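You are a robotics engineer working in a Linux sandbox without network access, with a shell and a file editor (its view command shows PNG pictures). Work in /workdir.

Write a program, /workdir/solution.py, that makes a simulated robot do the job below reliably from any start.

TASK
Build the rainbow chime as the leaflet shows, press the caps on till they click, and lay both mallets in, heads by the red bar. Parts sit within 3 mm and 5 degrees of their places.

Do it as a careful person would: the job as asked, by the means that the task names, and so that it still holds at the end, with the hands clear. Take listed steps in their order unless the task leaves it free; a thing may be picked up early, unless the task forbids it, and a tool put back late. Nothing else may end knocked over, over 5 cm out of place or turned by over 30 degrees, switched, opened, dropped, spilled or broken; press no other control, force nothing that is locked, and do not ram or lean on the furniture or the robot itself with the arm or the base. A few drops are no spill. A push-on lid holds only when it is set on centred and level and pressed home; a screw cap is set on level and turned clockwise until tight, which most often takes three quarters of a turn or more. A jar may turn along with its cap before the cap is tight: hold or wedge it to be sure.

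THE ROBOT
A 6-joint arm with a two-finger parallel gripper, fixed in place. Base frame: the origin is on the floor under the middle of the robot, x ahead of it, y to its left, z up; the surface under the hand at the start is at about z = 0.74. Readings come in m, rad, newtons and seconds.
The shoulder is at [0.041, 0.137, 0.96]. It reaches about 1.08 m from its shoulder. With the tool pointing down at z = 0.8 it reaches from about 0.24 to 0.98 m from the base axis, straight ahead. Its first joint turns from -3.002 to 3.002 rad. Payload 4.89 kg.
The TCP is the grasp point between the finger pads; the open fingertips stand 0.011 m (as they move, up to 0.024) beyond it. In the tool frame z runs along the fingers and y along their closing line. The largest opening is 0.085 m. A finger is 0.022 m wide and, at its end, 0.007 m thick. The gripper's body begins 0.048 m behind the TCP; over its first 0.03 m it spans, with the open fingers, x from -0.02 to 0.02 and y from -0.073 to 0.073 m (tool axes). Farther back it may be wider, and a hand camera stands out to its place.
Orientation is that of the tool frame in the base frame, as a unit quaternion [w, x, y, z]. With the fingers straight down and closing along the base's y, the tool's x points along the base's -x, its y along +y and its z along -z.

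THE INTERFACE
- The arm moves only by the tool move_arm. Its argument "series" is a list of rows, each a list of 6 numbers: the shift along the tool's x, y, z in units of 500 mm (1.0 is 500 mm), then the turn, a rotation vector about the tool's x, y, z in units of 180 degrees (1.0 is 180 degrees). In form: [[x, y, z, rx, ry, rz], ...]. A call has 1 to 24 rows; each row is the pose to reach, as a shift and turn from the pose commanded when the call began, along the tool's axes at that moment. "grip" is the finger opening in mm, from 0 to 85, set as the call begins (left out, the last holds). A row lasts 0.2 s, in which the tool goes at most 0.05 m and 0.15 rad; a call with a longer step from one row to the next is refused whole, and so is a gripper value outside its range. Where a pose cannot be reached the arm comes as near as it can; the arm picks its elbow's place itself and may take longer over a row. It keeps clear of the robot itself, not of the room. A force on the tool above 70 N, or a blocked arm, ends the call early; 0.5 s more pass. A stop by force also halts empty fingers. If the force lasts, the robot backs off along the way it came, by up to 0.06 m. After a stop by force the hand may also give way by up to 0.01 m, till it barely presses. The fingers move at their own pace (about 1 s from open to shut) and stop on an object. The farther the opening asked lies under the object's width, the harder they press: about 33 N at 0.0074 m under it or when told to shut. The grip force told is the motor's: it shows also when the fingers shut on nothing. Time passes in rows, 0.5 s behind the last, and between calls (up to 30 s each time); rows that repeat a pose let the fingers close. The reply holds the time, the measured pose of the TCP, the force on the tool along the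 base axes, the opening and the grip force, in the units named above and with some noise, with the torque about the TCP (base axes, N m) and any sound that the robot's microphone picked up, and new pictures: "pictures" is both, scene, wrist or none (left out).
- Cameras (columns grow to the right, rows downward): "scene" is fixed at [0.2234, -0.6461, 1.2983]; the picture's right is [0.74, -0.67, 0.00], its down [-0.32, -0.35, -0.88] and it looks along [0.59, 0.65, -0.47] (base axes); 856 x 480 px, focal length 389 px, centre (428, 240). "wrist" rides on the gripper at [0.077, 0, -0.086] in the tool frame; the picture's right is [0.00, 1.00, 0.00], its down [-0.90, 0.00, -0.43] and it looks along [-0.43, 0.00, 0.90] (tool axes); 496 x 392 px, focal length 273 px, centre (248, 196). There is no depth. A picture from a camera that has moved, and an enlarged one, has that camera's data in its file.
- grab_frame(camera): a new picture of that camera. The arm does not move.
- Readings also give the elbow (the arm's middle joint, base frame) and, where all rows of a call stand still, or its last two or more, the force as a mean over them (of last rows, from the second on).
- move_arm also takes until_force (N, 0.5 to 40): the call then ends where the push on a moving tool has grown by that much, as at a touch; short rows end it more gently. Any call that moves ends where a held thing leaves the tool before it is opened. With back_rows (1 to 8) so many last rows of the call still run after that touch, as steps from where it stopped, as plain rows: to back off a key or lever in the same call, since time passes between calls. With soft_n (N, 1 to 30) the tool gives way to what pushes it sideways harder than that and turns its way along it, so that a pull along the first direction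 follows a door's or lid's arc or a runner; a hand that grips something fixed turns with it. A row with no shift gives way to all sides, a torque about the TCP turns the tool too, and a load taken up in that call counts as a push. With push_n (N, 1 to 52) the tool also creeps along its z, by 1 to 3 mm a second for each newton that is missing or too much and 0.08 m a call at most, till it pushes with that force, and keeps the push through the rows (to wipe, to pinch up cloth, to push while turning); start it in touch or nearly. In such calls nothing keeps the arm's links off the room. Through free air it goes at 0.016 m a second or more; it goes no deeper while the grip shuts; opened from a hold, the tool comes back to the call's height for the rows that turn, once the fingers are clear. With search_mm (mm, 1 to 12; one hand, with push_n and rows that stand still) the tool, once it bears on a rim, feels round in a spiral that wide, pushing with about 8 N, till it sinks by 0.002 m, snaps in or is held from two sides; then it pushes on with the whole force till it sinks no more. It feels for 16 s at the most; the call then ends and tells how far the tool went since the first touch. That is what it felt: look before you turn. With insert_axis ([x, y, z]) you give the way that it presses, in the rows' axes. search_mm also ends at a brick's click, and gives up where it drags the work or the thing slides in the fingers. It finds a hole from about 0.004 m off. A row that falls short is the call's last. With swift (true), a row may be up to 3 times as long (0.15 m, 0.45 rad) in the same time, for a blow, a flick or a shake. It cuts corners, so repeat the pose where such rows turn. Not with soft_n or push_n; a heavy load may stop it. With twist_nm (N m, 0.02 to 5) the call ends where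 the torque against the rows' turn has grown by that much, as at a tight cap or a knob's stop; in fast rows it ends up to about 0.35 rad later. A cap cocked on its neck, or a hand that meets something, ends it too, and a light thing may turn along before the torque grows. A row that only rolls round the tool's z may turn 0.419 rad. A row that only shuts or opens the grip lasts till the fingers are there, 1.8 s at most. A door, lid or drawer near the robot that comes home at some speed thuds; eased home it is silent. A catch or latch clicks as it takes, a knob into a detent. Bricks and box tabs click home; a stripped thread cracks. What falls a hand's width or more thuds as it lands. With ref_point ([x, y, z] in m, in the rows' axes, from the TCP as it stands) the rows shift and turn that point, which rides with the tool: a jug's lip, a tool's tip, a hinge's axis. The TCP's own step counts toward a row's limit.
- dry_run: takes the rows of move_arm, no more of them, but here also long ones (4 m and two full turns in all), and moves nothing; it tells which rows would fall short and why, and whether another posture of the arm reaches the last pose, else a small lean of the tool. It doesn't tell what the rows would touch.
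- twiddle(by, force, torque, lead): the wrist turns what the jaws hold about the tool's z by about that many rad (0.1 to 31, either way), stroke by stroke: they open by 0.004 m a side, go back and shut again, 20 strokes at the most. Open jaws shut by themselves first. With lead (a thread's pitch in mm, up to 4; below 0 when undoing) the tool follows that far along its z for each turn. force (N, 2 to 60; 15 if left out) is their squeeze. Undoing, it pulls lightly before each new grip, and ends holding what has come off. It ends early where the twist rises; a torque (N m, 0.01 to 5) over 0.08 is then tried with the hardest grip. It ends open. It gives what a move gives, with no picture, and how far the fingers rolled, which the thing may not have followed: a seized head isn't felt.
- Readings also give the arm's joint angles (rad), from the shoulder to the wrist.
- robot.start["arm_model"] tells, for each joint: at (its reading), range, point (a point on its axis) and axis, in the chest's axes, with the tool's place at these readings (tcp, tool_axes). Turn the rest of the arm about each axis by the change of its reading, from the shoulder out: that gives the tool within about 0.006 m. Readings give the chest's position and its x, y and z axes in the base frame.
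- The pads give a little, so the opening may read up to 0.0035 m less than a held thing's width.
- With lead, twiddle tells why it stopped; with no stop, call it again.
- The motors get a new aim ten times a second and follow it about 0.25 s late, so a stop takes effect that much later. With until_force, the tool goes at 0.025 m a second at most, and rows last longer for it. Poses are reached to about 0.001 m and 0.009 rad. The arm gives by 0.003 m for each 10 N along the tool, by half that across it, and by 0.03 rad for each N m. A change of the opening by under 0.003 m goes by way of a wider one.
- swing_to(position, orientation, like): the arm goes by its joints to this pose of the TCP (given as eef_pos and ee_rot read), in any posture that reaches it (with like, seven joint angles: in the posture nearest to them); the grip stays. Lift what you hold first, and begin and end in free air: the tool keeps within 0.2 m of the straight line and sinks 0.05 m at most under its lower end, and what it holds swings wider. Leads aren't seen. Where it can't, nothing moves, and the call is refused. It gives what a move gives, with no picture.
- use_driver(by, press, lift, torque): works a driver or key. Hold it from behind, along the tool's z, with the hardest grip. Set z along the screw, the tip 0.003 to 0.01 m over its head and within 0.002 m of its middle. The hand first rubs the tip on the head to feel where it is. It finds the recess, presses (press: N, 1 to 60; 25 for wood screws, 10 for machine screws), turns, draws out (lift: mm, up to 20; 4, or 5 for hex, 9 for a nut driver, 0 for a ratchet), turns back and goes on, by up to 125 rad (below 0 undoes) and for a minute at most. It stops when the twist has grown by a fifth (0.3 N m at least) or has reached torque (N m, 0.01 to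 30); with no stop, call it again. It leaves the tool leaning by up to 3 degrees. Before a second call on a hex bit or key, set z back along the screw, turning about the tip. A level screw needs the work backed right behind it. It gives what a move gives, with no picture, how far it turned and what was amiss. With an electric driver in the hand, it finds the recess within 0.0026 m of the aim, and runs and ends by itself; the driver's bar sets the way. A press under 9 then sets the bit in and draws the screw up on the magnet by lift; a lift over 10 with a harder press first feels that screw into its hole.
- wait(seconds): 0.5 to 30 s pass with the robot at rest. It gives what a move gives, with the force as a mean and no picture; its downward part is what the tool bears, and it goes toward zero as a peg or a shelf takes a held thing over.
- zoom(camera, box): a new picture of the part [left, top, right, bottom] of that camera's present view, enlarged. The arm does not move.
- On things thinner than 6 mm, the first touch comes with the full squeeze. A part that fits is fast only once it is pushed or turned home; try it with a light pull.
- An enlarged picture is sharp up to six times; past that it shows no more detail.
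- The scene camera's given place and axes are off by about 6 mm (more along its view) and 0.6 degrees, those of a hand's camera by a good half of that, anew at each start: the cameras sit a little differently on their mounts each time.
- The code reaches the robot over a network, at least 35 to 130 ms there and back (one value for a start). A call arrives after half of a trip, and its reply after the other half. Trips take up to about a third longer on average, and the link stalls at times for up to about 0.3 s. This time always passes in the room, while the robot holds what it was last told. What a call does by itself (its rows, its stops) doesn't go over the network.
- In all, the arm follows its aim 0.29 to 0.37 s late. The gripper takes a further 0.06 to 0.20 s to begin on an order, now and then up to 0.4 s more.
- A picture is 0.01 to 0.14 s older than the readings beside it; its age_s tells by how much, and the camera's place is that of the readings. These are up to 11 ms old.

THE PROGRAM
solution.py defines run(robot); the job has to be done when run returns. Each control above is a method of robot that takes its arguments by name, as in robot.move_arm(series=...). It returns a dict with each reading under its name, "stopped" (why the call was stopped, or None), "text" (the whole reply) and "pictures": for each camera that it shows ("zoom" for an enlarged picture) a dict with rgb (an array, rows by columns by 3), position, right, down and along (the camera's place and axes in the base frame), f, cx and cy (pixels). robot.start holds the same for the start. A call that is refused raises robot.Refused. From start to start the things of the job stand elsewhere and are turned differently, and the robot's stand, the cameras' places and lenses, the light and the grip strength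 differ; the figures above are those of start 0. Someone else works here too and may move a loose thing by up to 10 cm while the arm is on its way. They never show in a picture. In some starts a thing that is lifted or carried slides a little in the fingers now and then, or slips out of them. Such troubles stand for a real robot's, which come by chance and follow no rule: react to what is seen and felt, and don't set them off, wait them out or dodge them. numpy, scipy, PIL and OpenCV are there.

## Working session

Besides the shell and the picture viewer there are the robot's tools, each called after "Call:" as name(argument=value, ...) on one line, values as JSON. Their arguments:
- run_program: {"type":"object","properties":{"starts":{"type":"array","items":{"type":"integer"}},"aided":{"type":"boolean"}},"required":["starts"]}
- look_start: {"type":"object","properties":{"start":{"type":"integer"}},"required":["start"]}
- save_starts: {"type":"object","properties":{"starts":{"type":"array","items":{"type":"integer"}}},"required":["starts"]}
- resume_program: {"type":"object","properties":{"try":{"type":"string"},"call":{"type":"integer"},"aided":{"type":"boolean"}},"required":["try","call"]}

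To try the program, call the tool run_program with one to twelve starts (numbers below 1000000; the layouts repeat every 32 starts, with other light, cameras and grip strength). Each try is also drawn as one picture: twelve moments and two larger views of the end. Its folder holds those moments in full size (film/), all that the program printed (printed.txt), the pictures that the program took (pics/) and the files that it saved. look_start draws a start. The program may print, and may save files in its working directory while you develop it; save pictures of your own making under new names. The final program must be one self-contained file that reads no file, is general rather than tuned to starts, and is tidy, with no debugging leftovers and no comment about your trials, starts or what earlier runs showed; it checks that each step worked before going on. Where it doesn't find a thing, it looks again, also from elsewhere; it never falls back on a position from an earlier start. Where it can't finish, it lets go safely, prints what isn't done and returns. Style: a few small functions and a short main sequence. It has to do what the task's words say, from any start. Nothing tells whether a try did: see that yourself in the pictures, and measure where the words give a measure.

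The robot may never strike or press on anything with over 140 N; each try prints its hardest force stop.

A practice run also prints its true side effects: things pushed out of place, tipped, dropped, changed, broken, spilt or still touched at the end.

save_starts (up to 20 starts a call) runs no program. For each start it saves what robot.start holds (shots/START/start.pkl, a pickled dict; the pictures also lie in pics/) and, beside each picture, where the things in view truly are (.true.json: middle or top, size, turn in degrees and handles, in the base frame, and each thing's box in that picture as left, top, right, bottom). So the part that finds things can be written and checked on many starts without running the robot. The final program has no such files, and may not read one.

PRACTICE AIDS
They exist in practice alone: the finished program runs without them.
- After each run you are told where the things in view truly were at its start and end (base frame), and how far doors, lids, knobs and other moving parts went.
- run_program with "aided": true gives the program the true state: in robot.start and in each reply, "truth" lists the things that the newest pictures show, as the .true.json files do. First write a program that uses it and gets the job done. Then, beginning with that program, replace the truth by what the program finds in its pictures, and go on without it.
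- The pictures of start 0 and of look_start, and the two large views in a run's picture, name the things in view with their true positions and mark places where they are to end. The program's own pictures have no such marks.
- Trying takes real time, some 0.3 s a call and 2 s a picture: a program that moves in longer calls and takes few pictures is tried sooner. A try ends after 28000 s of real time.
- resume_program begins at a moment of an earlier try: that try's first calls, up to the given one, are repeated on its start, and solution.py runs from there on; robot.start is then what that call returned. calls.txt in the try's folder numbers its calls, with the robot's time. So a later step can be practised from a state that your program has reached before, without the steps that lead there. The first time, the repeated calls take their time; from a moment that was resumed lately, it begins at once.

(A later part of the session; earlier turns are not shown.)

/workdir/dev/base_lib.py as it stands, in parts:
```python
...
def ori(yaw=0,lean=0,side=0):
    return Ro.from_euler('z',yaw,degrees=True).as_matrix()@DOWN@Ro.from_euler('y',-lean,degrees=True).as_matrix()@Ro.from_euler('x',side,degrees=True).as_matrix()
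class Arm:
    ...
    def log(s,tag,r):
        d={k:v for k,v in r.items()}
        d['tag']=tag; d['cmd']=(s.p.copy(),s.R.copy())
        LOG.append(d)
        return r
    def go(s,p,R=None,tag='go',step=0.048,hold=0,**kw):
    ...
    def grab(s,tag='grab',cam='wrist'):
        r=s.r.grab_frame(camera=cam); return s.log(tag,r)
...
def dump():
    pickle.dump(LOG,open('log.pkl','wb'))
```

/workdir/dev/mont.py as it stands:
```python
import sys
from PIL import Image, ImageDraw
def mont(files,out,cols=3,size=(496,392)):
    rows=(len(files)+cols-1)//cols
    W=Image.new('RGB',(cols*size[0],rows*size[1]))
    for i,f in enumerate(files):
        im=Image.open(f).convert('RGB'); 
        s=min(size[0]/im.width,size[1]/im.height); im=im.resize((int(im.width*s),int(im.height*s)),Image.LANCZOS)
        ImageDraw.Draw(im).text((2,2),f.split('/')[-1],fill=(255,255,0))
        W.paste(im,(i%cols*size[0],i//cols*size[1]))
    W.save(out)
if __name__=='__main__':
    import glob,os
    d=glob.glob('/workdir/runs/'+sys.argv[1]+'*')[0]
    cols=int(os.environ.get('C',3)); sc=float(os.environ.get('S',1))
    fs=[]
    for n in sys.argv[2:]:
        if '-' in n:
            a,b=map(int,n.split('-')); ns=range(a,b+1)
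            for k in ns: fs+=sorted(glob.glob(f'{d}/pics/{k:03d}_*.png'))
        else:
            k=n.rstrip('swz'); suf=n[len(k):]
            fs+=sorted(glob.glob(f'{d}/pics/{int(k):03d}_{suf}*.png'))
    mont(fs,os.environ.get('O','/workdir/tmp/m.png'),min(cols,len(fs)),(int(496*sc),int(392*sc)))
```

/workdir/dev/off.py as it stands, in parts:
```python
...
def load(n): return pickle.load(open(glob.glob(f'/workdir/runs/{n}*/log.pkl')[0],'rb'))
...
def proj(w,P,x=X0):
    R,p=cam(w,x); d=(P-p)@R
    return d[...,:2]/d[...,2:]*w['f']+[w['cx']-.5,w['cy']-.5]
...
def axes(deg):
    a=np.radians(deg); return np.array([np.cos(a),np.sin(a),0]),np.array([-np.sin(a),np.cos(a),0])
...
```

```bash
cd /workdir; cat runs/004*/printed.txt | cut -c1-200; ls runs/004*/pics | grep -v json | tr '\n' ' '
```

```text
go t 2.1 err mm [-0.9 -0.1 -1.5] rot mrad [2.3 3.8 0.5] F [0.3, 0.4, -0.4] w 0.0406 0.0 None
wait 3.2 [-1.   0.1 -1.4] [4.1301 1.7091 0.5481]
wait 4.3 [-1.   0.1 -1.4] [4.1301 1.7091 0.5481]
wait 5.4 [-1.   0.1 -1.4] [4.1301 1.7091 0.5481]
wait 6.5 [-1.   0.1 -1.4] [4.1301 1.7091 0.5481]
  fix t 7.4 err mm [-0.5  0.3 -0.8] rot mrad [ 1.7 -4.1  1. ] F [0.6, 0.0, -0.4] w 0.0406 0.1 None
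      -> off [0.5 0.2 0.6] [-2.4235 -5.845   0.4062]
  fix t 8.3 err mm [-0.2  0.  -0.4] rot mrad [-1.7  4.1  1.5] F [0.2, -0.1, 0.1] w 0.0406 0.0 None
      -> off [ 0.3 -0.3  0.4] [-3.4181  8.2603  0.5481]
  fix t 9.3 err mm [ 0.2  0.2 -0.5] rot mrad [2.4 5.8 1.9] F [-0.2, -0.2, 0.5] w 0.0406 0.1 None
      -> off [ 0.4  0.2 -0.1] [4.1343 1.7108 0.4062]
down t 10.2 err mm [ 0.5  0.6 -1.9] rot mrad [0.6 8.  1.9] F [0.5, -0.7, -0.1] w 0.0406 0.1 None
      -> off [ 0.7  0.6 -1.5] [2.2809 3.8492 0.4062]
down t 11.2 err mm [ 0.7  0.6 -0.9] rot mrad [2.4 5.8 1.9] F [-0.5, -0.6, 0.1] w 0.0406 0.1 None
      -> off [ 0.9  0.6 -0.5] [4.1343 1.7108 0.4062]
down t 12.1 err mm [ 0.4  0.5 -0.1] rot mrad [0.4 6.  1.9] F [0.5, -0.4, 0.0] w 0.0406 0.1 None
      -> off [0.6 0.5 0.3] [2.1384 1.8533 0.4062]
side t 13.1 err mm [ 0.4  0.8 -0.2] rot mrad [2.4 5.8 1.9] F [-0.2, 0.2, -0.3] w 0.0406 0.0 None
      -> off [0.6426 0.797  0.2   ] [4.1343 1.7108 0.4062]
side t 14.1 err mm [-0.   0.3  0.6] rot mrad [2.4 5.8 1.9] F [-0.6, 0.1, -0.4] w 0.0406 0.0 None
      -> off [0.1853 0.2939 1.    ] [4.1343 1.7108 0.4062]
side t 15.0 err mm [ 0.   0.8 -0.5] rot mrad [2.4 5.8 1.9] F [0.6, -0.1, 0.5] w 0.0406 0.1 None
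      -> off [ 0.2279  0.7909 -0.1   ] [4.1343 1.7108 0.4062]
side t 15.9 err mm [ 0.7  0.3 -0.4] rot mrad [2.4 5.8 1.9] F [0.1, 0.5, 0.0] w 0.0406 0.0 None
      -> off [0.8706 0.2878 0.    ] [4.1343 1.7108 0.4062]
side t 16.9 err mm [ 0.7  0.6 -0.4] rot mrad [2.4 5.8 1.9] F [0.0, -0.4, 0.1] w 0.0406 0.1 None
      -> off [0.9132 0.5848 0.    ] [4.1343 1.7108 0.4062]
side t 17.8 err mm [ 0.2  0.2 -0.3] rot mrad [2.4 5.8 1.9] F [-0.2, -0.5, -0.3] w 0.0406 0.0 None
      -> off [0.3558 0.1817 0.1   ] [4.1343 1.7108 0.4062]
side t 18.7 err mm [ 0.1 -0.1 -0.3] rot mrad [2.4 5.8 1.9] F [-0.2, -0.4, 0.5] w 0.0406 0.1 None
      -> off [ 0.3132 -0.1152  0.1   ] [4.1343 1.7108 0.4062]
side t 19.7 err mm [ 0.1 -0.4 -0.3] rot mrad [0.4 6.  1.9] F [0.1, 0.0, -0.9] w 0.0406 0.1 None
      -> off [ 0.2706 -0.4122  0.1   ] [2.1384 1.8533 0.4062]
side t 20.6 err mm [-0.1  0.8  0.6] rot mrad [0.4 6.  1.9] F [0.2, 0.6, 0.2] w 0.0406 0.0 None
      -> off [0.1279 0.7909 1.    ] [2.1384 1.8533 0.4062]
side t 21.6 err mm [-0.1  0.4  0.6] rot mrad [2.4 5.8 1.9] F [0.4, 0.8, -0.6] w 0.0406 0.0 None
      -> off [0.0853 0.3939 1.    ] [4.1343 1.7108 0.4062]
side t 22.5 err mm [-0.2 -1.2  0.6] rot mrad [2.4 5.8 1.9] F [0.1, 0.1, -0.2] w 0.0406 0.0 None
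      -> off [ 0.0426 -1.203   1.    ] [4.1343 1.7108 0.4062]
side t 23.4 err mm [-0.7 -0.9  0.7] rot mrad [0.4 6.  1.9] F [0.0, 0.5, -0.1] w 0.0406 0.1 None
      -> off [-0.5 -0.9  1.1] [2.1384 1.8533 0.4062]
go t 25.0 err mm [-1.   0.4 -0.2] rot mrad [ 1.9 -2.1  0.4] F [-0.3, 0.0, -0.2] w 0.0854 0.0 None
go t 26.9 err mm [ 1.2  2.4 -1.8] rot mrad [ 0.3 -2.1  0. ] F [-0.4, -0.6, 0.0] w 0.0854 0.1 None
go t 30.8 err mm [0.6 0.5 0. ] rot mrad [ 5.5 -0.2 -1. ] F [0.5, -0.7, -0.4] w 0.0854 0.0 None
go t 36.8 err mm [ 0.6 -0.6  0.1] rot mrad [2.  3.3 0.7] F [-0.3, 0.3, 0.9] w 0.0854 0.1 None
go t 38.3 err mm [ 0.1 -1.1  0.1] rot mrad [ 1.8  3.9 -0.6] F [-0.6, 0.5, -0.2] w 0.0854 0.0 None
go t 42.1 err mm [ 0.9 -0.2 -0.5] rot mrad [4.2 1.6 4.3] F [-1.6, 0.0, -0.3] w 0.0854 0.1 None
go t 46.0 err mm [ 0.3 -1.1 -0.3] rot mrad [ 1.2 -1.   2. ] F [-0.2, -0.7, -0.2] w 0.0854 0.1 None
go t 51.8 err mm [-0.5  0.9 -0.7] rot mrad [-1.2  1.1 -2.4] F [0.3, 0.1, 0.4] w 0.0854 0.1 None
go t 53.4 err mm [ 0.6  0.1 -0.3] rot mrad [-4.4 -1.7  3.2] F [-0.3, 0.1, -1.0] w 0.0854 0.1 None
go t 58.8 err mm [-1.3 -0.5  0.4] rot mrad [-2.8  0.2 -4.7] F [0.8, 0.3, 0.3] w 0.0854 0.1 None
wait 59.9 [-1.235  -0.3902  0.4   ] [-2.8204  0.2014 -0.3237]
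wait 61.0 [-1.235  -0.3902  0.4   ] [-2.8204  0.2014 -0.3237]
  fix t 61.9 err mm [-0.7  1.  -0.4] rot mrad [-5.6  0.4 -0.6] F [0.7, -0.9, 0.1] w 0.0854 0.1 None
      -> off [ 0.565   1.4098 -0.8   ] [-2.8204  0.2014 -0.3237]
  fix t 62.9 err mm [0.7 0.  0.1] rot mrad [ 4.3  1.1 -1. ] F [0.2, 0.6, -0.2] w 0.0854 0.1 None
      -> off [ 1.365  -0.9902  0.5   ] [ 9.9722  0.7052 -0.3237]
  fix t 63.8 err mm [-0.3 -0.4 -0.2] rot mrad [ 1.5  1.3 -1.3] F [-0.1, 1.0, 0.5] w 0.0854 0.2 None
      -> off [-1.035  -0.3902 -0.3   ] [-2.8204  0.2014 -0.3237]
down t 64.8 err mm [ 0.1 -0.1  0. ] rot mrad [ 1.5  1.3 -1.3] F [-1.2, 0.3, 0.5] w 0.0854 0.0 None
      -> off [-0.635  -0.0902 -0.1   ] [-2.8204  0.2014 -0.3237]
down t 65.7 err mm [-0.6 -1.   1. ] rot mrad [ 1.5  1.3 -1.3] F [0.6, -0.1, -0.4] w 0.0854 0.1 None
      -> off [-1.335  -0.9902  0.9   ] [-2.8204  0.2014 -0.3237]
down t 66.6 err mm [-0.2 -0.6  0.1] rot mrad [ 1.5  1.3 -1.3] F [0.4, -0.4, -0.4] w 0.0854 0.0 None
      -> off [-0.935  -0.5902  0.    ] [-2.8204  0.2014 -0.3237]
go t 68.3 err mm [-2.2 -1.   3. ] rot mrad [ 4.  -1.2  2. ] F [0.1, 0.5, 1.2] w 0.0854 0.0 None
go t 72.1 err mm [ 0.5 -0.6 -0.4] rot mrad [-1.4  2.  -0.2] F [-0.1, -0.4, -0.3] w 0.0854 0.1 None
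cradle t 74.8 err mm [-1.1  1.4  0. ] rot mrad [6. 0. 0.] F [0.4, -0.9, 0.1] w 0.0854 0.1 None
go t 77.6 err mm [-0.1 -1.5  1.4] rot mrad [ 1.5  0.2 -3.3] F [-0.4, -0.5, -0.1] w 0.0854 0.1 None
go t 80.3 err mm [0.3 0.2 1. ] rot mrad [-1.1 -1.5 -1.3] F [-0.2, 0.1, 0.4] w 0.0854 0.1 None
go t 84.2 err mm [ 0.3 -0.3  0.6] rot mrad [ 4.3  2.8 -0.7] F [0.3, -0.8, 0.3] w 0.0854 0.1 None
go t 86.4 err mm [1.5 3.6 1. ] rot mrad [ 2.  4. -0.] F [0.3, 0.5, -0.1] w 0.0854 0.1 None
go t 88.5 err mm [ 0.2  0.1 -0.6] rot mrad [0.  0.7 0. ] F [0.6, -0.3, -0.5] w 0.0854 0.0 None
go t 90.8 err mm [0.4 0.4 0.3] rot mrad [ -2.3 -72.7  -1.6] F [-0.2, 0.5, 0.3] w 0.0854 0.0 None
go t 94.2 err mm [ -7.3   1.2 -15. ] rot mrad [  0. -76.  -2.] F [0.6, 0.8, 0.1] w 0.0854 0.0 None
go t 96.3 err mm [ -1.7   1.9 -21.9] rot mrad [ -2.1 -74.3   0.1] F [-0.6, 0.3, 0.1] w 0.0854 0.0 None
go t 98.4 err mm [ -4.5   1.6 -22.9] rot mrad [ -2.4 -74.3   2. ] F [-0.2, -0.4, -0.5] w 0.0854 0.0 None
go t 102.2 err mm [ -2.5   1.9 -21.8] rot mrad [ -3.4 -70.1   4.5] F [0.3, 0.2, 0.5] w 0.0854 0.0 None
000_scene.png 000_wrist.png 030_wrist.png 031_zoom.png 032_zoom.png 035_wrist.png 036_zoom.png 037_zoom.png 041_wrist.png 042_zoom.png 043_zoom.png 046_wrist.png 047_zoom.png 048_zoom.png 050_wrist.png 051_zoom.png 052_zoom.png 056_wrist.png 057_zoom.png 058_zoom.png 071_wrist.png 072_zoom.png 075_wrist.png 076_zoom.png 080_wrist.png 081_zoom.png 083_wrist.png 084_zoom.png 087_wrist.png 088_zoom.png 091_wrist.png 092_zoom.png 095_wrist.png 096_zoom.png 100_wrist.png 101_zoom.png 103_wrist.png 104_zoom.png 107_wrist.png 108_zoom.png 
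```

```bash
cd /workdir; cat >> dev/off.py <<'EOF'
def qR(q): return Ro.from_quat([q[1],q[2],q[3],q[0]]).as_matrix()
def fk(m,q):
    R=np.eye(3);t=np.zeros(3);ax=[];pt=[]
    for i in (0,1,3,4,5,6):
        a=R@np.array(m['axis'][i]);a/=np.linalg.norm(a);p=R@np.array(m['point'][i])+t
        Q=Ro.from_rotvec(a*(q[i]-m['at'][i])).as_matrix(); R=Q@R; t=Q@(t-p)+p; ax.append(a);pt.append(p)
    tcp=R@np.array(m['tcp'])+t
    J=np.array([np.r_[np.cross(a,tcp-p),a] for a,p in zip(ax,pt)]).T
    return tcp+[0,0,.96],R@np.array(m['tool_axes']).T,J
EOF
cat > tmp/t.py <<'EOF'
import sys; sys.path.insert(0,'/workdir/dev')
from off import *
np.set_printoptions(precision=1,suppress=True,linewidth=220,formatter={'float':lambda v:f'{v:6.1f}'})
L=load('004'); m=L[0]['arm_model']
prev=None
for r in L[1:62]:
    if 'joint angles' not in r: continue
    q=np.array(r['joint angles']); p,R,J=fk(m,q)
    cp,cR=r['cmd']
    e=np.r_[np.array(r['eef_pos'])-cp,Ro.from_matrix(qR(r['ee_rot'])@cR.T).as_rotvec()]
    dq=np.linalg.solve(J,e)
    if prev is not None:
        dc=np.linalg.solve(J,np.r_[cp-prev[0],Ro.from_matrix(cR@prev[1].T).as_rotvec()])
        print(r['tag'][:5].ljust(5),'dcmd',np.clip(dc*1e3,-99,99),'dq',np.clip((q-prev[2])[[0,1,3,4,5,6]]*1e3,-99,99),'err',dq*1e3,'fk',(p-r['eef_pos'])*1e3)
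    prev=(cp,cR,q)
EOF
python3 tmp/t.py
```

```text
  fix dcmd [   1.2    0.4   -4.2   -2.3    4.2    1.7] dq [   2.0   -4.0    2.0    9.0    7.0    1.0] err [  -0.1   -2.0    7.1    9.4   -1.5   -1.0] fk [   0.0   -0.2    0.9]
  fix dcmd [  -1.1    1.7   -3.0   -7.0   -2.7   -0.7] dq [   0.0    6.0  -11.0  -18.0    0.0    0.0] err [   0.5    2.0   -3.6   -5.9    1.5   -1.0] fk [  -0.2    0.3   -0.2]
  fix dcmd [  -0.6   -3.9   10.8   15.2   -3.1   -0.0] dq [  -2.0   -2.0    7.0   11.0   -7.0   -1.0] err [  -0.6    3.3   -6.2   -8.7   -2.6   -2.5] fk [  -0.1   -0.0   -0.3]
down  dcmd [  -0.0    9.1    6.1   15.2    0.0   -0.0] dq [   0.0   12.0    4.0   14.0    0.0    0.0] err [   0.5    6.8   -9.4  -10.6   -0.9   -1.4] fk [  -0.0   -0.4   -0.2]
down  dcmd [  -0.0    9.3    5.8   15.1    0.0    0.0] dq [   0.0    7.0    5.0   15.0    0.0    0.0] err [  -0.1    4.9   -8.3   -9.1   -2.7   -2.0] fk [   0.4   -0.4    0.8]
down  dcmd [   0.0    9.5    5.4   14.9    0.0    0.0] dq [   0.0    9.0    5.0   12.0    0.0    0.0] err [   0.4    3.5   -8.1  -10.5   -0.7   -1.5] fk [   0.3   -0.3    0.3]
side  dcmd [  -0.4   -0.2    0.4    0.2    0.0   -0.4] dq [   0.0    0.0    0.0    2.0    0.0    0.0] err [   0.2    3.6   -7.9  -10.0   -2.7   -1.7] fk [   0.8   -0.3    0.6]
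side  dcmd [  -0.4   -0.2    0.4    0.2    0.0   -0.4] dq [   0.0   -2.0    4.0    0.0    0.0    0.0] err [  -0.5    1.5   -6.1  -10.4   -2.6   -2.4] fk [  -0.2    0.5   -0.5]
side  dcmd [  -0.4   -0.2    0.4    0.2    0.0   -0.4] dq [   0.0    0.0    0.0    2.0    0.0    0.0] err [   0.2    3.1   -6.0   -8.7   -2.7   -1.7] fk [   0.3    0.3    0.8]
side  dcmd [  -0.4   -0.2    0.4    0.2    0.0   -0.4] dq [  -2.0    2.0   -2.0   -2.0    0.0   -2.0] err [  -0.5    4.1   -8.2   -9.9   -2.6   -2.4] fk [   0.1   -0.4   -0.1]
side  dcmd [  -0.4   -0.2    0.4    0.2    0.0   -0.4] dq [   0.0    0.0    0.0    0.0    0.0    0.0] err [  -0.1    4.3   -8.7  -10.1   -2.6   -2.0] fk [   0.1   -0.4   -0.1]
side  dcmd [  -0.4   -0.2    0.4    0.2    0.0   -0.4] dq [   0.0   -2.0    4.0    2.0    0.0    0.0] err [  -0.6    2.8   -6.1   -9.0   -2.6   -2.5] fk [  -0.2    0.3   -0.3]
side  dcmd [   0.4    0.2   -0.4   -0.2   -0.0    0.4] dq [   0.0    0.0    0.0    0.0    0.0    0.0] err [  -1.0    2.6   -5.7   -8.8   -2.6   -2.9] fk [  -0.2    0.3   -0.3]
side  dcmd [   0.4    0.2   -0.4   -0.2   -0.0    0.4] dq [   0.0    0.0    0.0    0.0    0.0    0.0] err [  -0.8    2.6   -5.8   -9.2   -0.6   -2.7] fk [  -0.2    0.3   -0.3]
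side  dcmd [   0.4    0.2   -0.4   -0.2   -0.0    0.4] dq [   2.0    0.0   -2.0   -2.0    0.0    2.0] err [   0.8    1.8   -6.9  -11.1   -0.7   -1.1] fk [  -0.1    0.3   -0.5]
side  dcmd [   0.4    0.2   -0.4   -0.2   -0.0    0.4] dq [   0.0    0.0    0.0    0.0    0.0    0.0] err [  -0.3    1.3   -5.8  -10.3   -2.6   -2.2] fk [  -0.1    0.4   -0.5]
side  dcmd [   0.4    0.2   -0.4   -0.2   -0.0    0.4] dq [  -2.0   -2.0    2.0    0.0    0.0   -2.0] err [  -2.5    0.4   -4.3   -9.6   -2.6   -4.4] fk [  -0.4    0.2    0.1]
side  dcmd [   0.4    0.2   -0.4   -0.2   -0.0    0.4] dq [   0.0    0.0    1.0    2.0    0.0    0.0] err [  -1.4   -0.4   -3.0   -9.4   -0.6   -3.3] fk [   0.2   -0.4   -0.2]
go    dcmd [   0.5  -24.7  -23.2  -52.1    1.5   -1.0] dq [   2.0  -28.0  -12.0  -37.0    2.0    3.0] err [   0.0   -2.9    6.5    5.8   -1.8   -0.4] fk [  -0.0   -0.7   -0.4]
go    dcmd [  99.0   99.0  -99.0   99.0   89.9   99.0] dq [  99.0   89.0  -63.0   99.0   63.0   99.0] err [   2.8    6.0   -5.5    2.4    0.6    2.7] fk [   0.1    0.3    0.0]
go    dcmd [ -30.2   99.0  -99.0  -99.0  -99.0   99.0] dq [  26.0   99.0  -99.0  -99.0   96.0   99.0] err [  -1.2    0.5   -1.2    0.9   -5.3   -0.5] fk [   0.1   -0.2    0.5]
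go    dcmd [ -66.5   99.0  -99.0  -99.0  -99.0  -99.0] dq [ -96.0  -99.0   99.0   99.0  -99.0  -99.0] err [  -1.7    1.8   -4.6   -6.1   -2.6   -2.2] fk [  -0.2    0.7    0.7]
go    dcmd [  -2.0   10.1  -26.3  -41.0   -6.5  -99.0] dq [  -3.0    9.0  -21.0  -39.0   -9.0  -99.0] err [  -2.1    0.6   -2.3   -5.6   -2.4   -1.5] fk [  -0.9    0.8   -0.6]
go    dcmd [ -99.0  -74.5   99.0   65.8   99.0   99.0] dq [ -99.0  -99.0   99.0   99.0   99.0   99.0] err [  -1.8    2.5   -3.9   -3.6   -4.9   -5.3] fk [   0.4   -0.6    0.8]
go    dcmd [  -4.2   99.0  -99.0  -99.0  -12.6   99.0] dq [  58.0   70.0  -99.0  -99.0   99.0   99.0] err [  -1.9    0.2    0.9    2.7   -1.3   -3.9] fk [   0.6   -0.3    1.1]
go    dcmd [ -16.5   99.0  -99.0  -99.0  -48.1  -99.0] dq [ -99.0  -40.0   86.0   70.0  -99.0  -99.0] err [   1.7    0.2    1.6    1.5    1.5    4.0] fk [   0.1    0.4   -0.3]
go    dcmd [   0.3    8.7  -23.4  -39.2    1.0  -99.0] dq [  -2.0    9.0  -26.0  -40.0    0.0  -99.0] err [   1.7    1.1   -1.0    2.4    4.0   -1.5] fk [   0.1   -0.4    0.1]
go    dcmd [  99.0   99.0  -99.0  -99.0  -59.4   99.0] dq [  99.0   10.0  -42.0  -27.0   99.0   99.0] err [   0.4   -3.0    4.3    0.9    2.8    5.0] fk [  -0.3    0.8   -0.7]
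  fix dcmd [  -0.5    2.8   -3.8   -0.7   -2.8   -0.8] dq [   1.0    6.0   -7.0   -1.0   -1.0    0.0] err [   3.4    0.4    0.2   -0.1    5.6    4.0] fk [  -0.3   -0.0   -0.9]
  fix dcmd [  -2.9   -3.2    3.5    0.6   -2.8   -3.2] dq [  -7.0   -4.0    2.0    0.0  -13.0   -7.0] err [  -1.5    1.3   -2.8   -2.5   -4.4   -0.5] fk [  -0.5    0.5   -0.2]
  fix dcmd [   4.9   -0.8    3.0    2.4   10.0    4.5] dq [   6.0   -2.0    5.0    5.0   13.0    6.0] err [  -1.0   -0.3    0.8   -0.7   -1.6    0.3] fk [   0.3    1.0    0.4]
down  dcmd [   0.0   10.1    5.5   15.5    0.0    0.0] dq [   0.0   11.0    5.0   12.0    0.0    0.0] err [  -0.6    0.4   -1.1   -1.9   -1.6    0.7] fk [  -0.8    0.7   -0.6]
down  dcmd [   0.0   10.3    5.2   15.4    0.0   -0.0] dq [  -2.0    7.0    7.0   16.0    0.0   -2.0] err [  -1.8   -2.7    1.6   -2.3   -1.6   -0.5] fk [   0.0    0.1   -0.1]
down  dcmd [  -0.0   10.5    4.7   15.2   -0.0    0.0] dq [   0.0   12.0    5.0   17.0    0.0    0.0] err [  -1.3   -0.6    0.4   -1.4   -1.6   -0.0] fk [  -0.2   -0.3   -0.2]
go    dcmd [ -19.5  -99.0   99.0   73.7   99.0  -13.2] dq [ -18.0  -99.0   99.0   72.0   99.0  -16.0] err [  -2.9   -9.9    7.9    0.2   -3.8   -5.0] fk [  -0.6   -0.0   -0.8]
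go    dcmd [ -99.0  -31.8   70.9   75.9  -99.0  -99.0] dq [ -54.0  -51.0   99.0   99.0  -99.0  -99.0] err [  -0.3    1.8   -2.8   -3.0    1.4   -0.4] fk [   0.0    0.4    0.3]
cradl dcmd [ -99.0   99.0  -99.0  -99.0   97.9  -99.0] dq [ -99.0    5.0  -99.0  -99.0  -26.0  -99.0] err [  -1.1   -2.4    2.9   -3.1   -4.8   -1.1] fk [  -0.4   -0.4   -0.1]
go    dcmd [  73.3   99.0   99.0   99.0   99.0   99.0] dq [  -1.0   39.0   99.0   99.0   74.0   99.0] err [  -2.2   -2.6   -2.5   -6.3   -0.6    1.4] fk [   0.4    0.7   -0.6]
```

```bash
cd /workdir; cat > tmp/t.py <<'EOF'
import sys; sys.path.insert(0,'/workdir/dev')
from off import *
L=load('004')+load('003')
Q=np.array([r['joint angles'] for r in L if 'joint angles' in r])
for j in (0,1,3,4,5,6):
    q=np.unique(Q[:,j]); ss=np.linspace(1.1e-3,5e-3,400000)
    P=np.abs(np.exp(2j*np.pi*q[:,None]/ss).mean(0))
    k=P.argmax(); print(j,len(q),ss[k],2*np.pi/ss[k],P[k],np.angle(np.exp(2j*np.pi*q/ss[k]).mean())/2/np.pi)
print(Q[:26])
EOF
python3 tmp/t.py
```

```text
0 47 0.0017451981129952825 3600.2705139279337 0.5244514103835219 -0.0030929190367460506
1 57 0.0017450713626784068 3600.532013507973 0.5593076267977413 0.04660416357102868
3 61 0.0023417046042615106 2683.167337052351 0.5948463788354418 0.039343450167533676
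4 62 0.002341782604456511 2683.0779660000976 0.5443358811813069 -0.044259376173968426
5 28 0.002341012352530881 2683.960766113344 0.5768753641994504 0.17202459670292813
6 52 0.002341616854042135 2683.267886602992 0.5422905324719349 -9.772527014272086e-05
[[ 0.138  0.047  0.     1.763  1.81   1.571  0.138]
 [ 0.04   0.768  0.     1.267  2.03   1.567  0.182]
 [ 0.042  0.764  0.     1.269  2.039  1.574  0.183]
 [ 0.042  0.77   0.     1.258  2.021  1.574  0.183]
 [ 0.04   0.768  0.     1.265  2.032  1.567  0.182]
 [ 0.04   0.78   0.     1.269  2.046  1.567  0.182]
 [ 0.04   0.787  0.     1.274  2.061  1.567  0.182]
 [ 0.04   0.796  0.     1.279  2.073  1.567  0.182]
 [ 0.04   0.796  0.     1.279  2.075  1.567  0.182]
 [ 0.04   0.794  0.     1.283  2.075  1.567  0.182]
 [ 0.04   0.794  0.     1.283  2.077  1.567  0.182]
 [ 0.038  0.796  0.     1.281  2.075  1.567  0.18 ]
 [ 0.038  0.796  0.     1.281  2.075  1.567  0.18 ]
 [ 0.038  0.794  0.     1.285  2.077  1.567  0.18 ]
 [ 0.038  0.794  0.     1.285  2.077  1.567  0.18 ]
 [ 0.038  0.794  0.     1.285  2.077  1.567  0.18 ]
 [ 0.04   0.794  0.     1.283  2.075  1.567  0.182]
 [ 0.04   0.794  0.     1.283  2.075  1.567  0.182]
 [ 0.038  0.792  0.     1.285  2.075  1.567  0.18 ]
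 [ 0.038  0.792  0.     1.286  2.077  1.567  0.18 ]
 [ 0.04   0.764  0.     1.274  2.04   1.569  0.183]
 [ 0.22   0.853  0.     1.211  2.231  1.632  0.358]
 [ 0.246  0.965  0.     0.923  1.822  1.728  1.967]
 [ 0.15   0.862  0.     1.159  2.093  1.41  -1.129]
 [ 0.147  0.871  0.     1.138  2.054  1.401 -1.279]
 [-0.133  0.661  0.     1.569  2.405  1.569  0.007]]
```

```bash
cd /workdir; cat > dev/ex3.py <<'EOF'
def run(robot):
    a=Arm(robot); a.log('start',robot.start)
    try:
        o=np.array([0.7995,0.1644,0.7591]); U=ori(-98.171)@[-1,0,0]; V=np.cross([0,0,1],U); Zz=np.array([0,0,1.])
        B=lambda u,v,z: o+(u*U+v*V+z*Zz)*1e-3
        def st(d,tag,w=(0,0,0),**k):
            a.go(a.p+d,Ro.from_rotvec(w).as_matrix()@a.R,tag=tag,**k); a.grab('g')
        a.go(B(0,0,75),ori(-8.17),grip=85,tag='first'); a.grab('g'); a.grab('g')
        for k in range(4): st(0*U,'zero')
        for k in range(10): st(U*0.0003,'+u')
        for k in range(8): st(-U*0.0003,'-u')
        for k in range(6): st(V*0.0003,'+v')
        for k in range(6): st(-V*0.0003,'-v')
        for k in range(5): st(-Zz*0.003,'-z')
        for k in range(3): st(Zz*0.005,'+z')
        for k in range(4): st(0*U,'+yaw',w=(0,0,.001))
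        for k in range(4): st(0*U,'-yaw',w=(0,0,-.001))
        for k in range(3): st(0*U,'hold',hold=8)
    finally: dump()
EOF
cat dev/base_lib.py dev/ex3.py > solution.py
```

```text
(no output)
```

Call:
run_program(starts=[0], aided=true)

```text
start 0: the program ran to its end; ended at 63 s after 109 calls; force stops 0; side effects: none; picture: runs/005_start0/film.png
truly, at the start (base frame, m): chime base middle [0.759, 0.169, 0.769], turned -98.0 degrees; cork strip middle [0.721, -0.058, 0.754], turned -5.0 degrees; cork strip middle [0.717, -0.105, 0.754], turned -5.0 degrees; red chime bar middle [0.803, 0.462, 0.754], turned -87.0 degrees; orange chime bar middle [0.653, 0.455, 0.754], turned -87.0 degrees; yellow chime bar middle [0.903, 0.467, 0.754], turned -87.0 degrees; green chime bar middle [0.703, 0.458, 0.754], turned -87.0 degrees; teal chime bar middle [0.604, 0.453, 0.754], turned -87.0 degrees; blue chime bar middle [0.853, 0.465, 0.754], turned -87.0 degrees; purple chime bar middle [0.753, 0.46, 0.754], turned -87.0 degrees; mallet cradle middle [0.63, -0.289, 0.754], turned 133.0 degrees; mallet cradle middle [0.924, -0.261, 0.754], turned -45.0 degrees; chime mallet middle [0.538, 0.16, 0.764], turned -95.0 degrees; chime mallet middle [0.574, 0.157, 0.764], turned -95.0 degrees; pin cap middle [0.883, -0.149, 0.747], turned 121.0 degrees; pin cap middle [0.846, -0.322, 0.747], turned 119.0 degrees
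truly, at the end (base frame, m): chime base middle [0.759, 0.169, 0.769], turned -98.0 degrees; cork strip middle [0.721, -0.058, 0.754], turned -5.0 degrees; cork strip middle [0.717, -0.105, 0.754], turned -5.0 degrees; red chime bar middle [0.803, 0.462, 0.754], turned -87.0 degrees; orange chime bar middle [0.653, 0.455, 0.754], turned -87.0 degrees; yellow chime bar middle [0.903, 0.467, 0.754], turned -87.0 degrees; green chime bar middle [0.703, 0.458, 0.754], turned -87.0 degrees; teal chime bar middle [0.604, 0.453, 0.754], turned -87.0 degrees; blue chime bar middle [0.853, 0.465, 0.754], turned -87.0 degrees; purple chime bar middle [0.753, 0.46, 0.754], turned -87.0 degrees; mallet cradle middle [0.63, -0.289, 0.754], turned 133.0 degrees; mallet cradle middle [0.924, -0.261, 0.754], turned -45.0 degrees; chime mallet middle [0.538, 0.16, 0.764], turned -95.0 degrees; chime mallet middle [0.574, 0.157, 0.764], turned -95.0 degrees; pin cap middle [0.883, -0.149, 0.747], turned 121.0 degrees; pin cap middle [0.846, -0.322, 0.747], turned 119.0 degrees
853 0.1 None
+v t 32.1 err mm [0.2 0.1 0.3] rot mrad [0.  0.  0.5] F [0.5, -0.5, 0.3] w 0.0853 0.1 None
-v t 33.1 err mm [0.4 0.1 0.3] rot mrad [0.  0.  0.5] F [0.3, 0.9, -0.8] w 0.0853 0.0 None
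-v t 34.2 err mm [0.7 0.1 0.3] rot mrad [0.  0.  0.5] F [0.1, 0.7, 0.0] w 0.0853 0.0 None
-v t 35.3 err mm [ 1.1  0.3 -0.7] rot mrad [0.  0.  0.5] F [0.2, -0.6, 0.5] w 0.0853 0.1 None
-v t 36.3 err mm [-0.   0.2  0.2] rot mrad [0.  0.  0.5] F [-0.2, -0.1, 0.2] w 0.0853 0.1 None
-v t 37.4 err mm [-0.3 -0.6  0.1] rot mrad [0.  0.  0.5] F [-0.4, 0.7, 0.5] w 0.0853 0.0 None
-v t 38.4 err mm [-0.1 -0.7  0.1] rot mrad [0.  0.  0.5] F [-0.2, -0.7, -0.2] w 0.0853 0.1 None
-z t 39.4 err mm [-0.8 -0.   0.2] rot mrad [0.  0.  0.5] F [0.9, 0.0, -0.9] w 0.0853 0.0 None
-z t 40.5 err mm [-0.8  0.1  0.2] rot mrad [0.  0.  0.5] F [-0.3, -0.3, -0.2] w 0.0853 0.0 None
-z t 41.5 err mm [-0.  -0.8  0.3] rot mrad [0.  0.  0.5] F [0.8, 0.3, -0.2] w 0.0853 0.0 None
-z t 42.6 err mm [-0.  -0.4  0.1] rot mrad [0.  0.  0.5] F [-0.8, 0.3, 0.8] w 0.0853 0.0 None
-z t 43.6 err mm [ 0.2 -0.5  0.1] rot mrad [0.  0.  0.5] F [-0.7, 0.5, 0.4] w 0.0853 0.1 None
+z t 44.6 err mm [ 0.4  0.2 -0.3] rot mrad [0.  0.  0.5] F [0.7, -0.9, 0.1] w 0.0853 0.1 None
+z t 45.7 err mm [ 1.1  0.8 -0.2] rot mrad [0.  0.  0.5] F [0.6, -0.5, -0.3] w 0.0853 0.1 None
+z t 46.7 err mm [ 0.5 -0.1 -0.3] rot mrad [0.  0.  0.5] F [-1.3, 0.0, -0.4] w 0.0853 0.0 None
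+yaw t 47.7 err mm [ 0.6 -0.1 -0.3] rot mrad [ 0.   0.  -0.5] F [0.6, -0.2, -0.5] w 0.0853 0.0 None
+yaw t 48.8 err mm [-0.3  0.6 -0.1] rot mrad [ 0.   0.  -1.5] F [0.6, 0.4, 0.1] w 0.0853 0.0 None
+yaw t 49.8 err mm [-0.7 -0.  -0.2] rot mrad [ 0.   0.  -2.5] F [-0.3, 1.0, -0.5] w 0.0853 0.2 None
+yaw t 50.9 err mm [-0.7 -0.  -0.3] rot mrad [ 0.   0.  -3.5] F [-0.1, -1.0, -0.4] w 0.0853 0.1 None
-yaw t 51.9 err mm [-0.3 -0.9 -0.1] rot mrad [ 0.   0.  -2.5] F [0.2, 0.3, -0.6] w 0.0853 0.1 None
-yaw t 52.9 err mm [-0.3 -0.9 -0.1] rot mrad [ 0.   0.  -1.5] F [0.3, -1.3, 0.4] w 0.0853 0.1 None
-yaw t 53.9 err mm [ 0.3  0.2 -0.2] rot mrad [ 0.   0.  -0.5] F [-0.7, 0.4, 0.5] w 0.0853 0.0 None
-yaw t 55.0 err mm [ 0.3  0.2 -0.2] rot mrad [0.  0.  0.5] F [0.1, -0.5, -0.4] w 0.0853 0.1 None
hold t 57.6 err mm [ 0.3  0.2 -0.2] rot mrad [0.  0.  0.5] F [0.5, 0.8, 0.5] w 0.0853 0.1 None
hold t 60.3 err mm [ 0.3  0.2 -0.2] rot mrad [0.  0.  0.5] F [-0.1, 0.1, 0.2] w 0.0853 0.0 None
hold t 62.9 err mm [ 0.3  0.2 -0.2] rot mrad [0.  0.  0.5] F [-0.2, 0.1, 0.4] w 0.0853 0.1 None
```

```bash
cd /workdir; cat > tmp/t.py <<'EOF'
import sys; sys.path.insert(0,'/workdir/dev')
from off import *
from scipy.ndimage import map_coordinates, gaussian_filter1d as g
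np.set_printoptions(suppress=True,linewidth=220,formatter={'float':lambda v:f'{v:5.2f}'})
L=load('005'); m=L[0]['arm_model']
o=np.array([0.7995,0.1644,0.7591]); U,V=axes(-98.171); Rb=np.array([U,V,Z])
def fit(w,P,R0=0.008,reach=0.003):
    P=P.copy()
    for it in range(2):
        th=np.linspace(0,2*np.pi,40,endpoint=False); u=np.stack([np.cos(th),np.sin(th),0*th],1)
        rr=np.linspace(R0-reach,R0+reach,81)
        uv=proj(w,P+u[:,None]*rr[None,:,None])
        c=np.stack([map_coordinates(w['rgb'][...,c].astype(float),[uv[...,1],uv[...,0]],order=1,mode='nearest') for c in range(3)],-1); c=c-c.mean(-1,keepdims=True)*.7
        gr=np.linalg.norm(g(c,3,axis=1,order=1),axis=-1)
        k=gr[:,1:-1].argmax(1)+1; r=rr[k]
        s=least_squares(lambda q:(u[:,:2]@q[:2]+q[2]-r)*1e3,[0,0,R0],loss='cauchy',f_scale=.15)
        P[:2]+=s.x[:2]
    return P
for r in L[1:]:
    if 'joint angles' in r: mv=r; continue
    w=r['pictures']['wrist']; Rc=Ro.from_matrix(np.array([w['right'],w['down'],w['along']]).T).as_matrix()
    M=Ro.from_rotvec([-0.3485,-0.3485,1.5425]).as_matrix()
    Rt=Rc@M.T; pt=w['position']-Rt@[0.0768,0,-0.0873]
    cp,cR=mv['cmd']
    D=np.array([fit(w,o+U*.042*k)-(o+U*.042*k) for k in(-2,-1,0,1,2)])@Rb.T
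    print(mv['tag'].ljust(5),'eef-cmd',Rb@(mv['eef_pos']-cp)*1e3,'cam-cmd',Rb@(pt-cp)*1e3,'rot',Rb@Ro.from_matrix(Rt@cR.T).as_rotvec()*1e3,'dots',D.mean(0)[:2]*1e3,np.round(np.degrees(mv['joint angles'])[[0,1,3,4,5,6]]*10).astype(int))
EOF
python3 tmp/t.py
```

```text
first eef-cmd [-1.26 -0.38 -1.80] cam-cmd [-1.95  0.10 -1.74] rot [-0.53 -0.57  0.96] dots [ 0.05  0.11] [  25  450  733 1184  900  105]
first eef-cmd [-1.26 -0.38 -1.80] cam-cmd [-1.97  0.19 -1.75] rot [-0.63 -0.60  1.01] dots [ 0.05  0.14] [  25  450  733 1184  900  105]
zero  eef-cmd [-1.26 -0.38 -1.50] cam-cmd [-1.97  0.20 -1.54] rot [-0.52 -0.64  1.06] dots [ 0.11  0.18] [  25  450  733 1183  900  105]
zero  eef-cmd [-1.26 -0.38 -1.50] cam-cmd [-1.97  0.20 -1.64] rot [-0.52 -0.59  1.06] dots [ 0.10  0.16] [  25  450  733 1183  900  105]
zero  eef-cmd [-1.26 -0.38 -1.50] cam-cmd [-1.97  0.20 -1.64] rot [-0.52 -0.59  1.06] dots [ 0.10  0.16] [  25  450  733 1183  900  105]
zero  eef-cmd [-1.26 -0.38 -1.50] cam-cmd [-1.97  0.20 -1.64] rot [-0.52 -0.64  1.06] dots [ 0.10  0.16] [  25  450  733 1183  900  105]
+u    eef-cmd [-1.16  0.38 -0.60] cam-cmd [-1.66  0.92 -0.52] rot [-0.29 -0.69  1.14] dots [ 0.15  0.14] [  24  450  731 1181  900  105]
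+u    eef-cmd [-1.46  0.38 -0.60] cam-cmd [-2.06  0.90 -0.52] rot [-0.29 -0.69  1.14] dots [ 0.07  0.13] [  24  450  731 1181  900  105]
+u    eef-cmd [-0.96 -0.31 -0.40] cam-cmd [-1.49  0.29 -0.45] rot [-0.65 -0.45  1.15] dots [ 0.07  0.09] [  24  449  733 1182  900  104]
+u    eef-cmd [ 0.19  0.20  0.30] cam-cmd [-0.55  0.68  0.66] rot [-0.54 -0.37  1.27] dots [-0.08  0.24] [  22  448  733 1182  900  103]
+u    eef-cmd [-0.02  0.21 -0.70] cam-cmd [-0.66  0.80 -0.75] rot [-0.61 -0.34  1.13] dots [ 0.12  0.21] [  22  449  734 1182  900  103]
+u    eef-cmd [-0.32  0.21 -0.70] cam-cmd [-0.96  0.81 -0.64] rot [-0.54 -0.28  1.13] dots [ 0.11  0.23] [  22  449  734 1182  900  103]
+u    eef-cmd [-0.62  0.21 -0.70] cam-cmd [-1.26  0.81 -0.64] rot [-0.54 -0.28  1.13] dots [ 0.12  0.22] [  22  449  734 1182  900  103]
+u    eef-cmd [-0.92  0.21 -0.70] cam-cmd [-1.56  0.81 -0.64] rot [-0.54 -0.33  1.13] dots [ 0.12  0.24] [  22  449  734 1182  900  103]
+u    eef-cmd [-0.44 -0.28 -0.30] cam-cmd [-1.23  0.11 -0.32] rot [-0.31 -0.69  1.30] dots [-0.04  0.22] [  22  448  736 1183  900  103]
+u    eef-cmd [-0.72 -0.38 -0.40] cam-cmd [-1.52  0.10 -0.43] rot [-0.42 -0.74  1.30] dots [-0.01  0.21] [  22  448  736 1183  900  103]
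-u    eef-cmd [-0.72 -0.42  0.50] cam-cmd [-1.10  0.02  0.68] rot [-0.31 -0.76  1.19] dots [ 0.13  0.16] [  22  447  735 1182  900  103]
-u    eef-cmd [-0.42 -0.42  0.40] cam-cmd [-0.80  0.02  0.57] rot [-0.42 -0.82  1.18] dots [ 0.14  0.14] [  22  447  735 1182  900  103]
-u    eef-cmd [-0.12 -0.42  0.40] cam-cmd [-0.50  0.02  0.57] rot [-0.42 -0.77  1.18] dots [ 0.14  0.14] [  22  447  735 1182  900  103]
-u    eef-cmd [ 0.18 -0.42  0.40] cam-cmd [-0.20  0.02  0.57] rot [-0.42 -0.77  1.18] dots [ 0.14  0.12] [  22  447  735 1182  900  103]
-u    eef-cmd [ 0.48 -0.42  0.40] cam-cmd [ 0.10  0.02  0.57] rot [-0.42 -0.77  1.18] dots [ 0.14  0.12] [  22  447  735 1182  900  103]
-u    eef-cmd [ 0.00  0.07  0.30] cam-cmd [-0.58  0.48  0.37] rot [-0.40 -0.74  1.23] dots [-0.01  0.05] [  23  448  733 1181  900  103]
-u    eef-cmd [ 0.40  0.09  0.40] cam-cmd [-0.30  0.59  0.38] rot [-0.29 -0.61  1.15] dots [-0.06  0.08] [  22  448  733 1181  900  103]
-u    eef-cmd [ 0.70  0.09  0.40] cam-cmd [ 0.01  0.49  0.38] rot [-0.29 -0.66  1.20] dots [-0.04  0.02] [  22  448  733 1181  900  103]
+v    eef-cmd [ 0.70 -0.21  0.40] cam-cmd [ 0.00  0.29  0.38] rot [-0.29 -0.66  1.15] dots [-0.07  0.10] [  22  448  733 1181  900  103]
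+v    eef-cmd [ 0.11  0.11 -0.70] cam-cmd [-0.88  0.58 -0.41] rot [-0.19 -0.59  0.94] dots [-0.05  0.27] [  23  450  732 1181  900  104]
+v    eef-cmd [-0.01 -0.11  0.50] cam-cmd [-0.70  0.21  0.38] rot [-0.20 -0.40  1.20] dots [ 0.12  0.10] [  23  449  731 1181  900  104]
+v    eef-cmd [ 0.01 -0.51  0.40] cam-cmd [-0.70 -0.10  0.28] rot [-0.31 -0.40  1.20] dots [ 0.11  0.07] [  23  449  731 1181  900  104]
+v    eef-cmd [ 0.39  0.06  0.50] cam-cmd [-0.16  0.26  0.36] rot [-0.47 -0.70  1.08] dots [ 0.14 -0.06] [  23  450  730 1180  900  103]
+v    eef-cmd [-0.18  0.18  0.30] cam-cmd [-1.05  0.44  0.46] rot [-0.48 -0.54  1.13] dots [ 0.08 -0.10] [  23  451  728 1179  900  104]
-v    eef-cmd [-0.16  0.38  0.30] cam-cmd [-1.06  0.75  0.47] rot [-0.44 -0.49  1.13] dots [ 0.03 -0.10] [  23  451  728 1179  900  104]
-v    eef-cmd [-0.16  0.68  0.30] cam-cmd [-1.05  1.04  0.46] rot [-0.48 -0.54  1.13] dots [ 0.06 -0.09] [  23  451  728 1179  900  104]
-v    eef-cmd [-0.47  1.04 -0.70] cam-cmd [-1.10  1.56 -0.72] rot [-0.30 -0.52  1.32] dots [ 0.05  0.10] [  23  452  729 1180  900  104]
-v    eef-cmd [-0.18 -0.03  0.20] cam-cmd [-0.85  0.10  0.30] rot [ 0.02 -0.31  1.16] dots [-0.02 -0.23] [  23  449  732 1181  900  104]
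-v    eef-cmd [ 0.60 -0.23  0.10] cam-cmd [-0.12  0.17  0.37] rot [-0.43 -0.37  1.27] dots [-0.09  0.06] [  23  448  733 1182  900  103]
-v    eef-cmd [ 0.72 -0.01  0.10] cam-cmd [-0.10  0.46  0.26] rot [-0.53 -0.52  1.25] dots [-0.08  0.02] [  23  448  733 1182  900  103]
-z    eef-cmd [ 0.12 -0.81  0.20] cam-cmd [-0.90 -0.25  0.17] rot [-0.36 -0.69  1.35] dots [-0.24  0.21] [  23  450  736 1185  900  104]
-z    eef-cmd [ 0.02 -0.82  0.20] cam-cmd [-0.54 -0.21  0.16] rot [-0.56 -0.09  1.17] dots [ 0.02  0.21] [  23  452  737 1189  900  104]
-z    eef-cmd [ 0.80  0.10  0.30] cam-cmd [-0.04  0.29  0.29] rot [-0.14 -0.59  0.94] dots [ 0.03 -0.08] [  23  454  737 1192  900  103]
-z    eef-cmd [ 0.40  0.04  0.10] cam-cmd [-0.26  0.79  0.10] rot [ 0.02 -0.38  1.25] dots [-0.19  0.34] [  23  457  738 1195  900  103]
-z    eef-cmd [ 0.47  0.26  0.10] cam-cmd [-0.13  0.67  0.07] rot [-0.39 -0.58  1.28] dots [-0.00  0.14] [  23  459  739 1198  900  103]
+z    eef-cmd [-0.25  0.35 -0.30] cam-cmd [-0.74  0.87 -0.14] rot [-0.47 -0.70  1.08] dots [ 0.11  0.13] [  23  456  736 1192  900  104]
+z    eef-cmd [-0.94  0.96 -0.20] cam-cmd [-1.76  1.51 -0.16] rot [-0.76 -0.72  1.35] dots [-0.14  0.11] [  24  454  732 1186  900  104]
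+z    eef-cmd [ 0.04  0.50 -0.30] cam-cmd [-0.66  0.91 -0.11] rot [-0.19 -0.59  1.16] dots [ 0.12  0.08] [  23  449  732 1182  900  104]
+yaw  eef-cmd [ 0.02  0.59 -0.30] cam-cmd [-0.65  0.90 -0.02] rot [-0.30 -0.64  0.16] dots [ 0.11  0.15] [  23  449  732 1181  900  104]
+yaw  eef-cmd [-0.54 -0.40 -0.10] cam-cmd [-1.35  0.19  0.07] rot [-0.36 -0.70 -0.91] dots [ 0.02  0.30] [  24  449  733 1182  900  104]
+yaw  eef-cmd [ 0.11 -0.71 -0.20] cam-cmd [-0.69 -0.31 -0.12] rot [-0.24 -0.48 -1.87] dots [-0.16  0.25] [  23  448  735 1183  900  104]
+yaw  eef-cmd [ 0.11 -0.71 -0.30] cam-cmd [-0.69 -0.32 -0.13] rot [-0.35 -0.48 -2.87] dots [-0.14  0.27] [  23  448  735 1183  900  104]
-yaw  eef-cmd [ 0.94 -0.18 -0.10] cam-cmd [ 0.15  0.17 -0.26] rot [-0.74 -0.63 -1.84] dots [ 0.12 -0.13] [  23  448  734 1182  900  103]
-yaw  eef-cmd [ 0.94 -0.18 -0.10] cam-cmd [ 0.15  0.18 -0.15] rot [-0.63 -0.62 -0.85] dots [ 0.19 -0.08] [  23  448  734 1182  900  103]
-yaw  eef-cmd [-0.23  0.25 -0.20] cam-cmd [-0.93  0.84 -0.34] rot [-0.57 -0.90  0.26] dots [-0.06 -0.00] [  23  449  732 1181  900  104]
-yaw  eef-cmd [-0.23  0.25 -0.20] cam-cmd [-0.94  0.84 -0.34] rot [-0.46 -0.85  1.27] dots [-0.12 -0.00] [  23  449  732 1181  900  104]
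hold  eef-cmd [-0.23  0.25 -0.20] cam-cmd [-0.94  0.84 -0.34] rot [-0.46 -0.80  1.27] dots [-0.10 -0.02] [  23  449  732 1181  900  104]
hold  eef-cmd [-0.23  0.25 -0.20] cam-cmd [-0.94  0.84 -0.34] rot [-0.46 -0.80  1.27] dots [-0.10 -0.02] [  23  449  732 1181  900  104]
hold  eef-cmd [-0.23  0.25 -0.20] cam-cmd [-0.94  0.84 -0.34] rot [-0.46 -0.80  1.27] dots [-0.09 -0.03] [  23  449  732 1181  900  104]
```

```bash
cd /workdir; python3 dev/mont.py 004 31 32 36 37 42 43 47 48 51 52 57 58 ; O=tmp/m2.png python3 dev/mont.py 004 72 76 81 84 88 92 96 101 104 108
```

```text
(no output)
```

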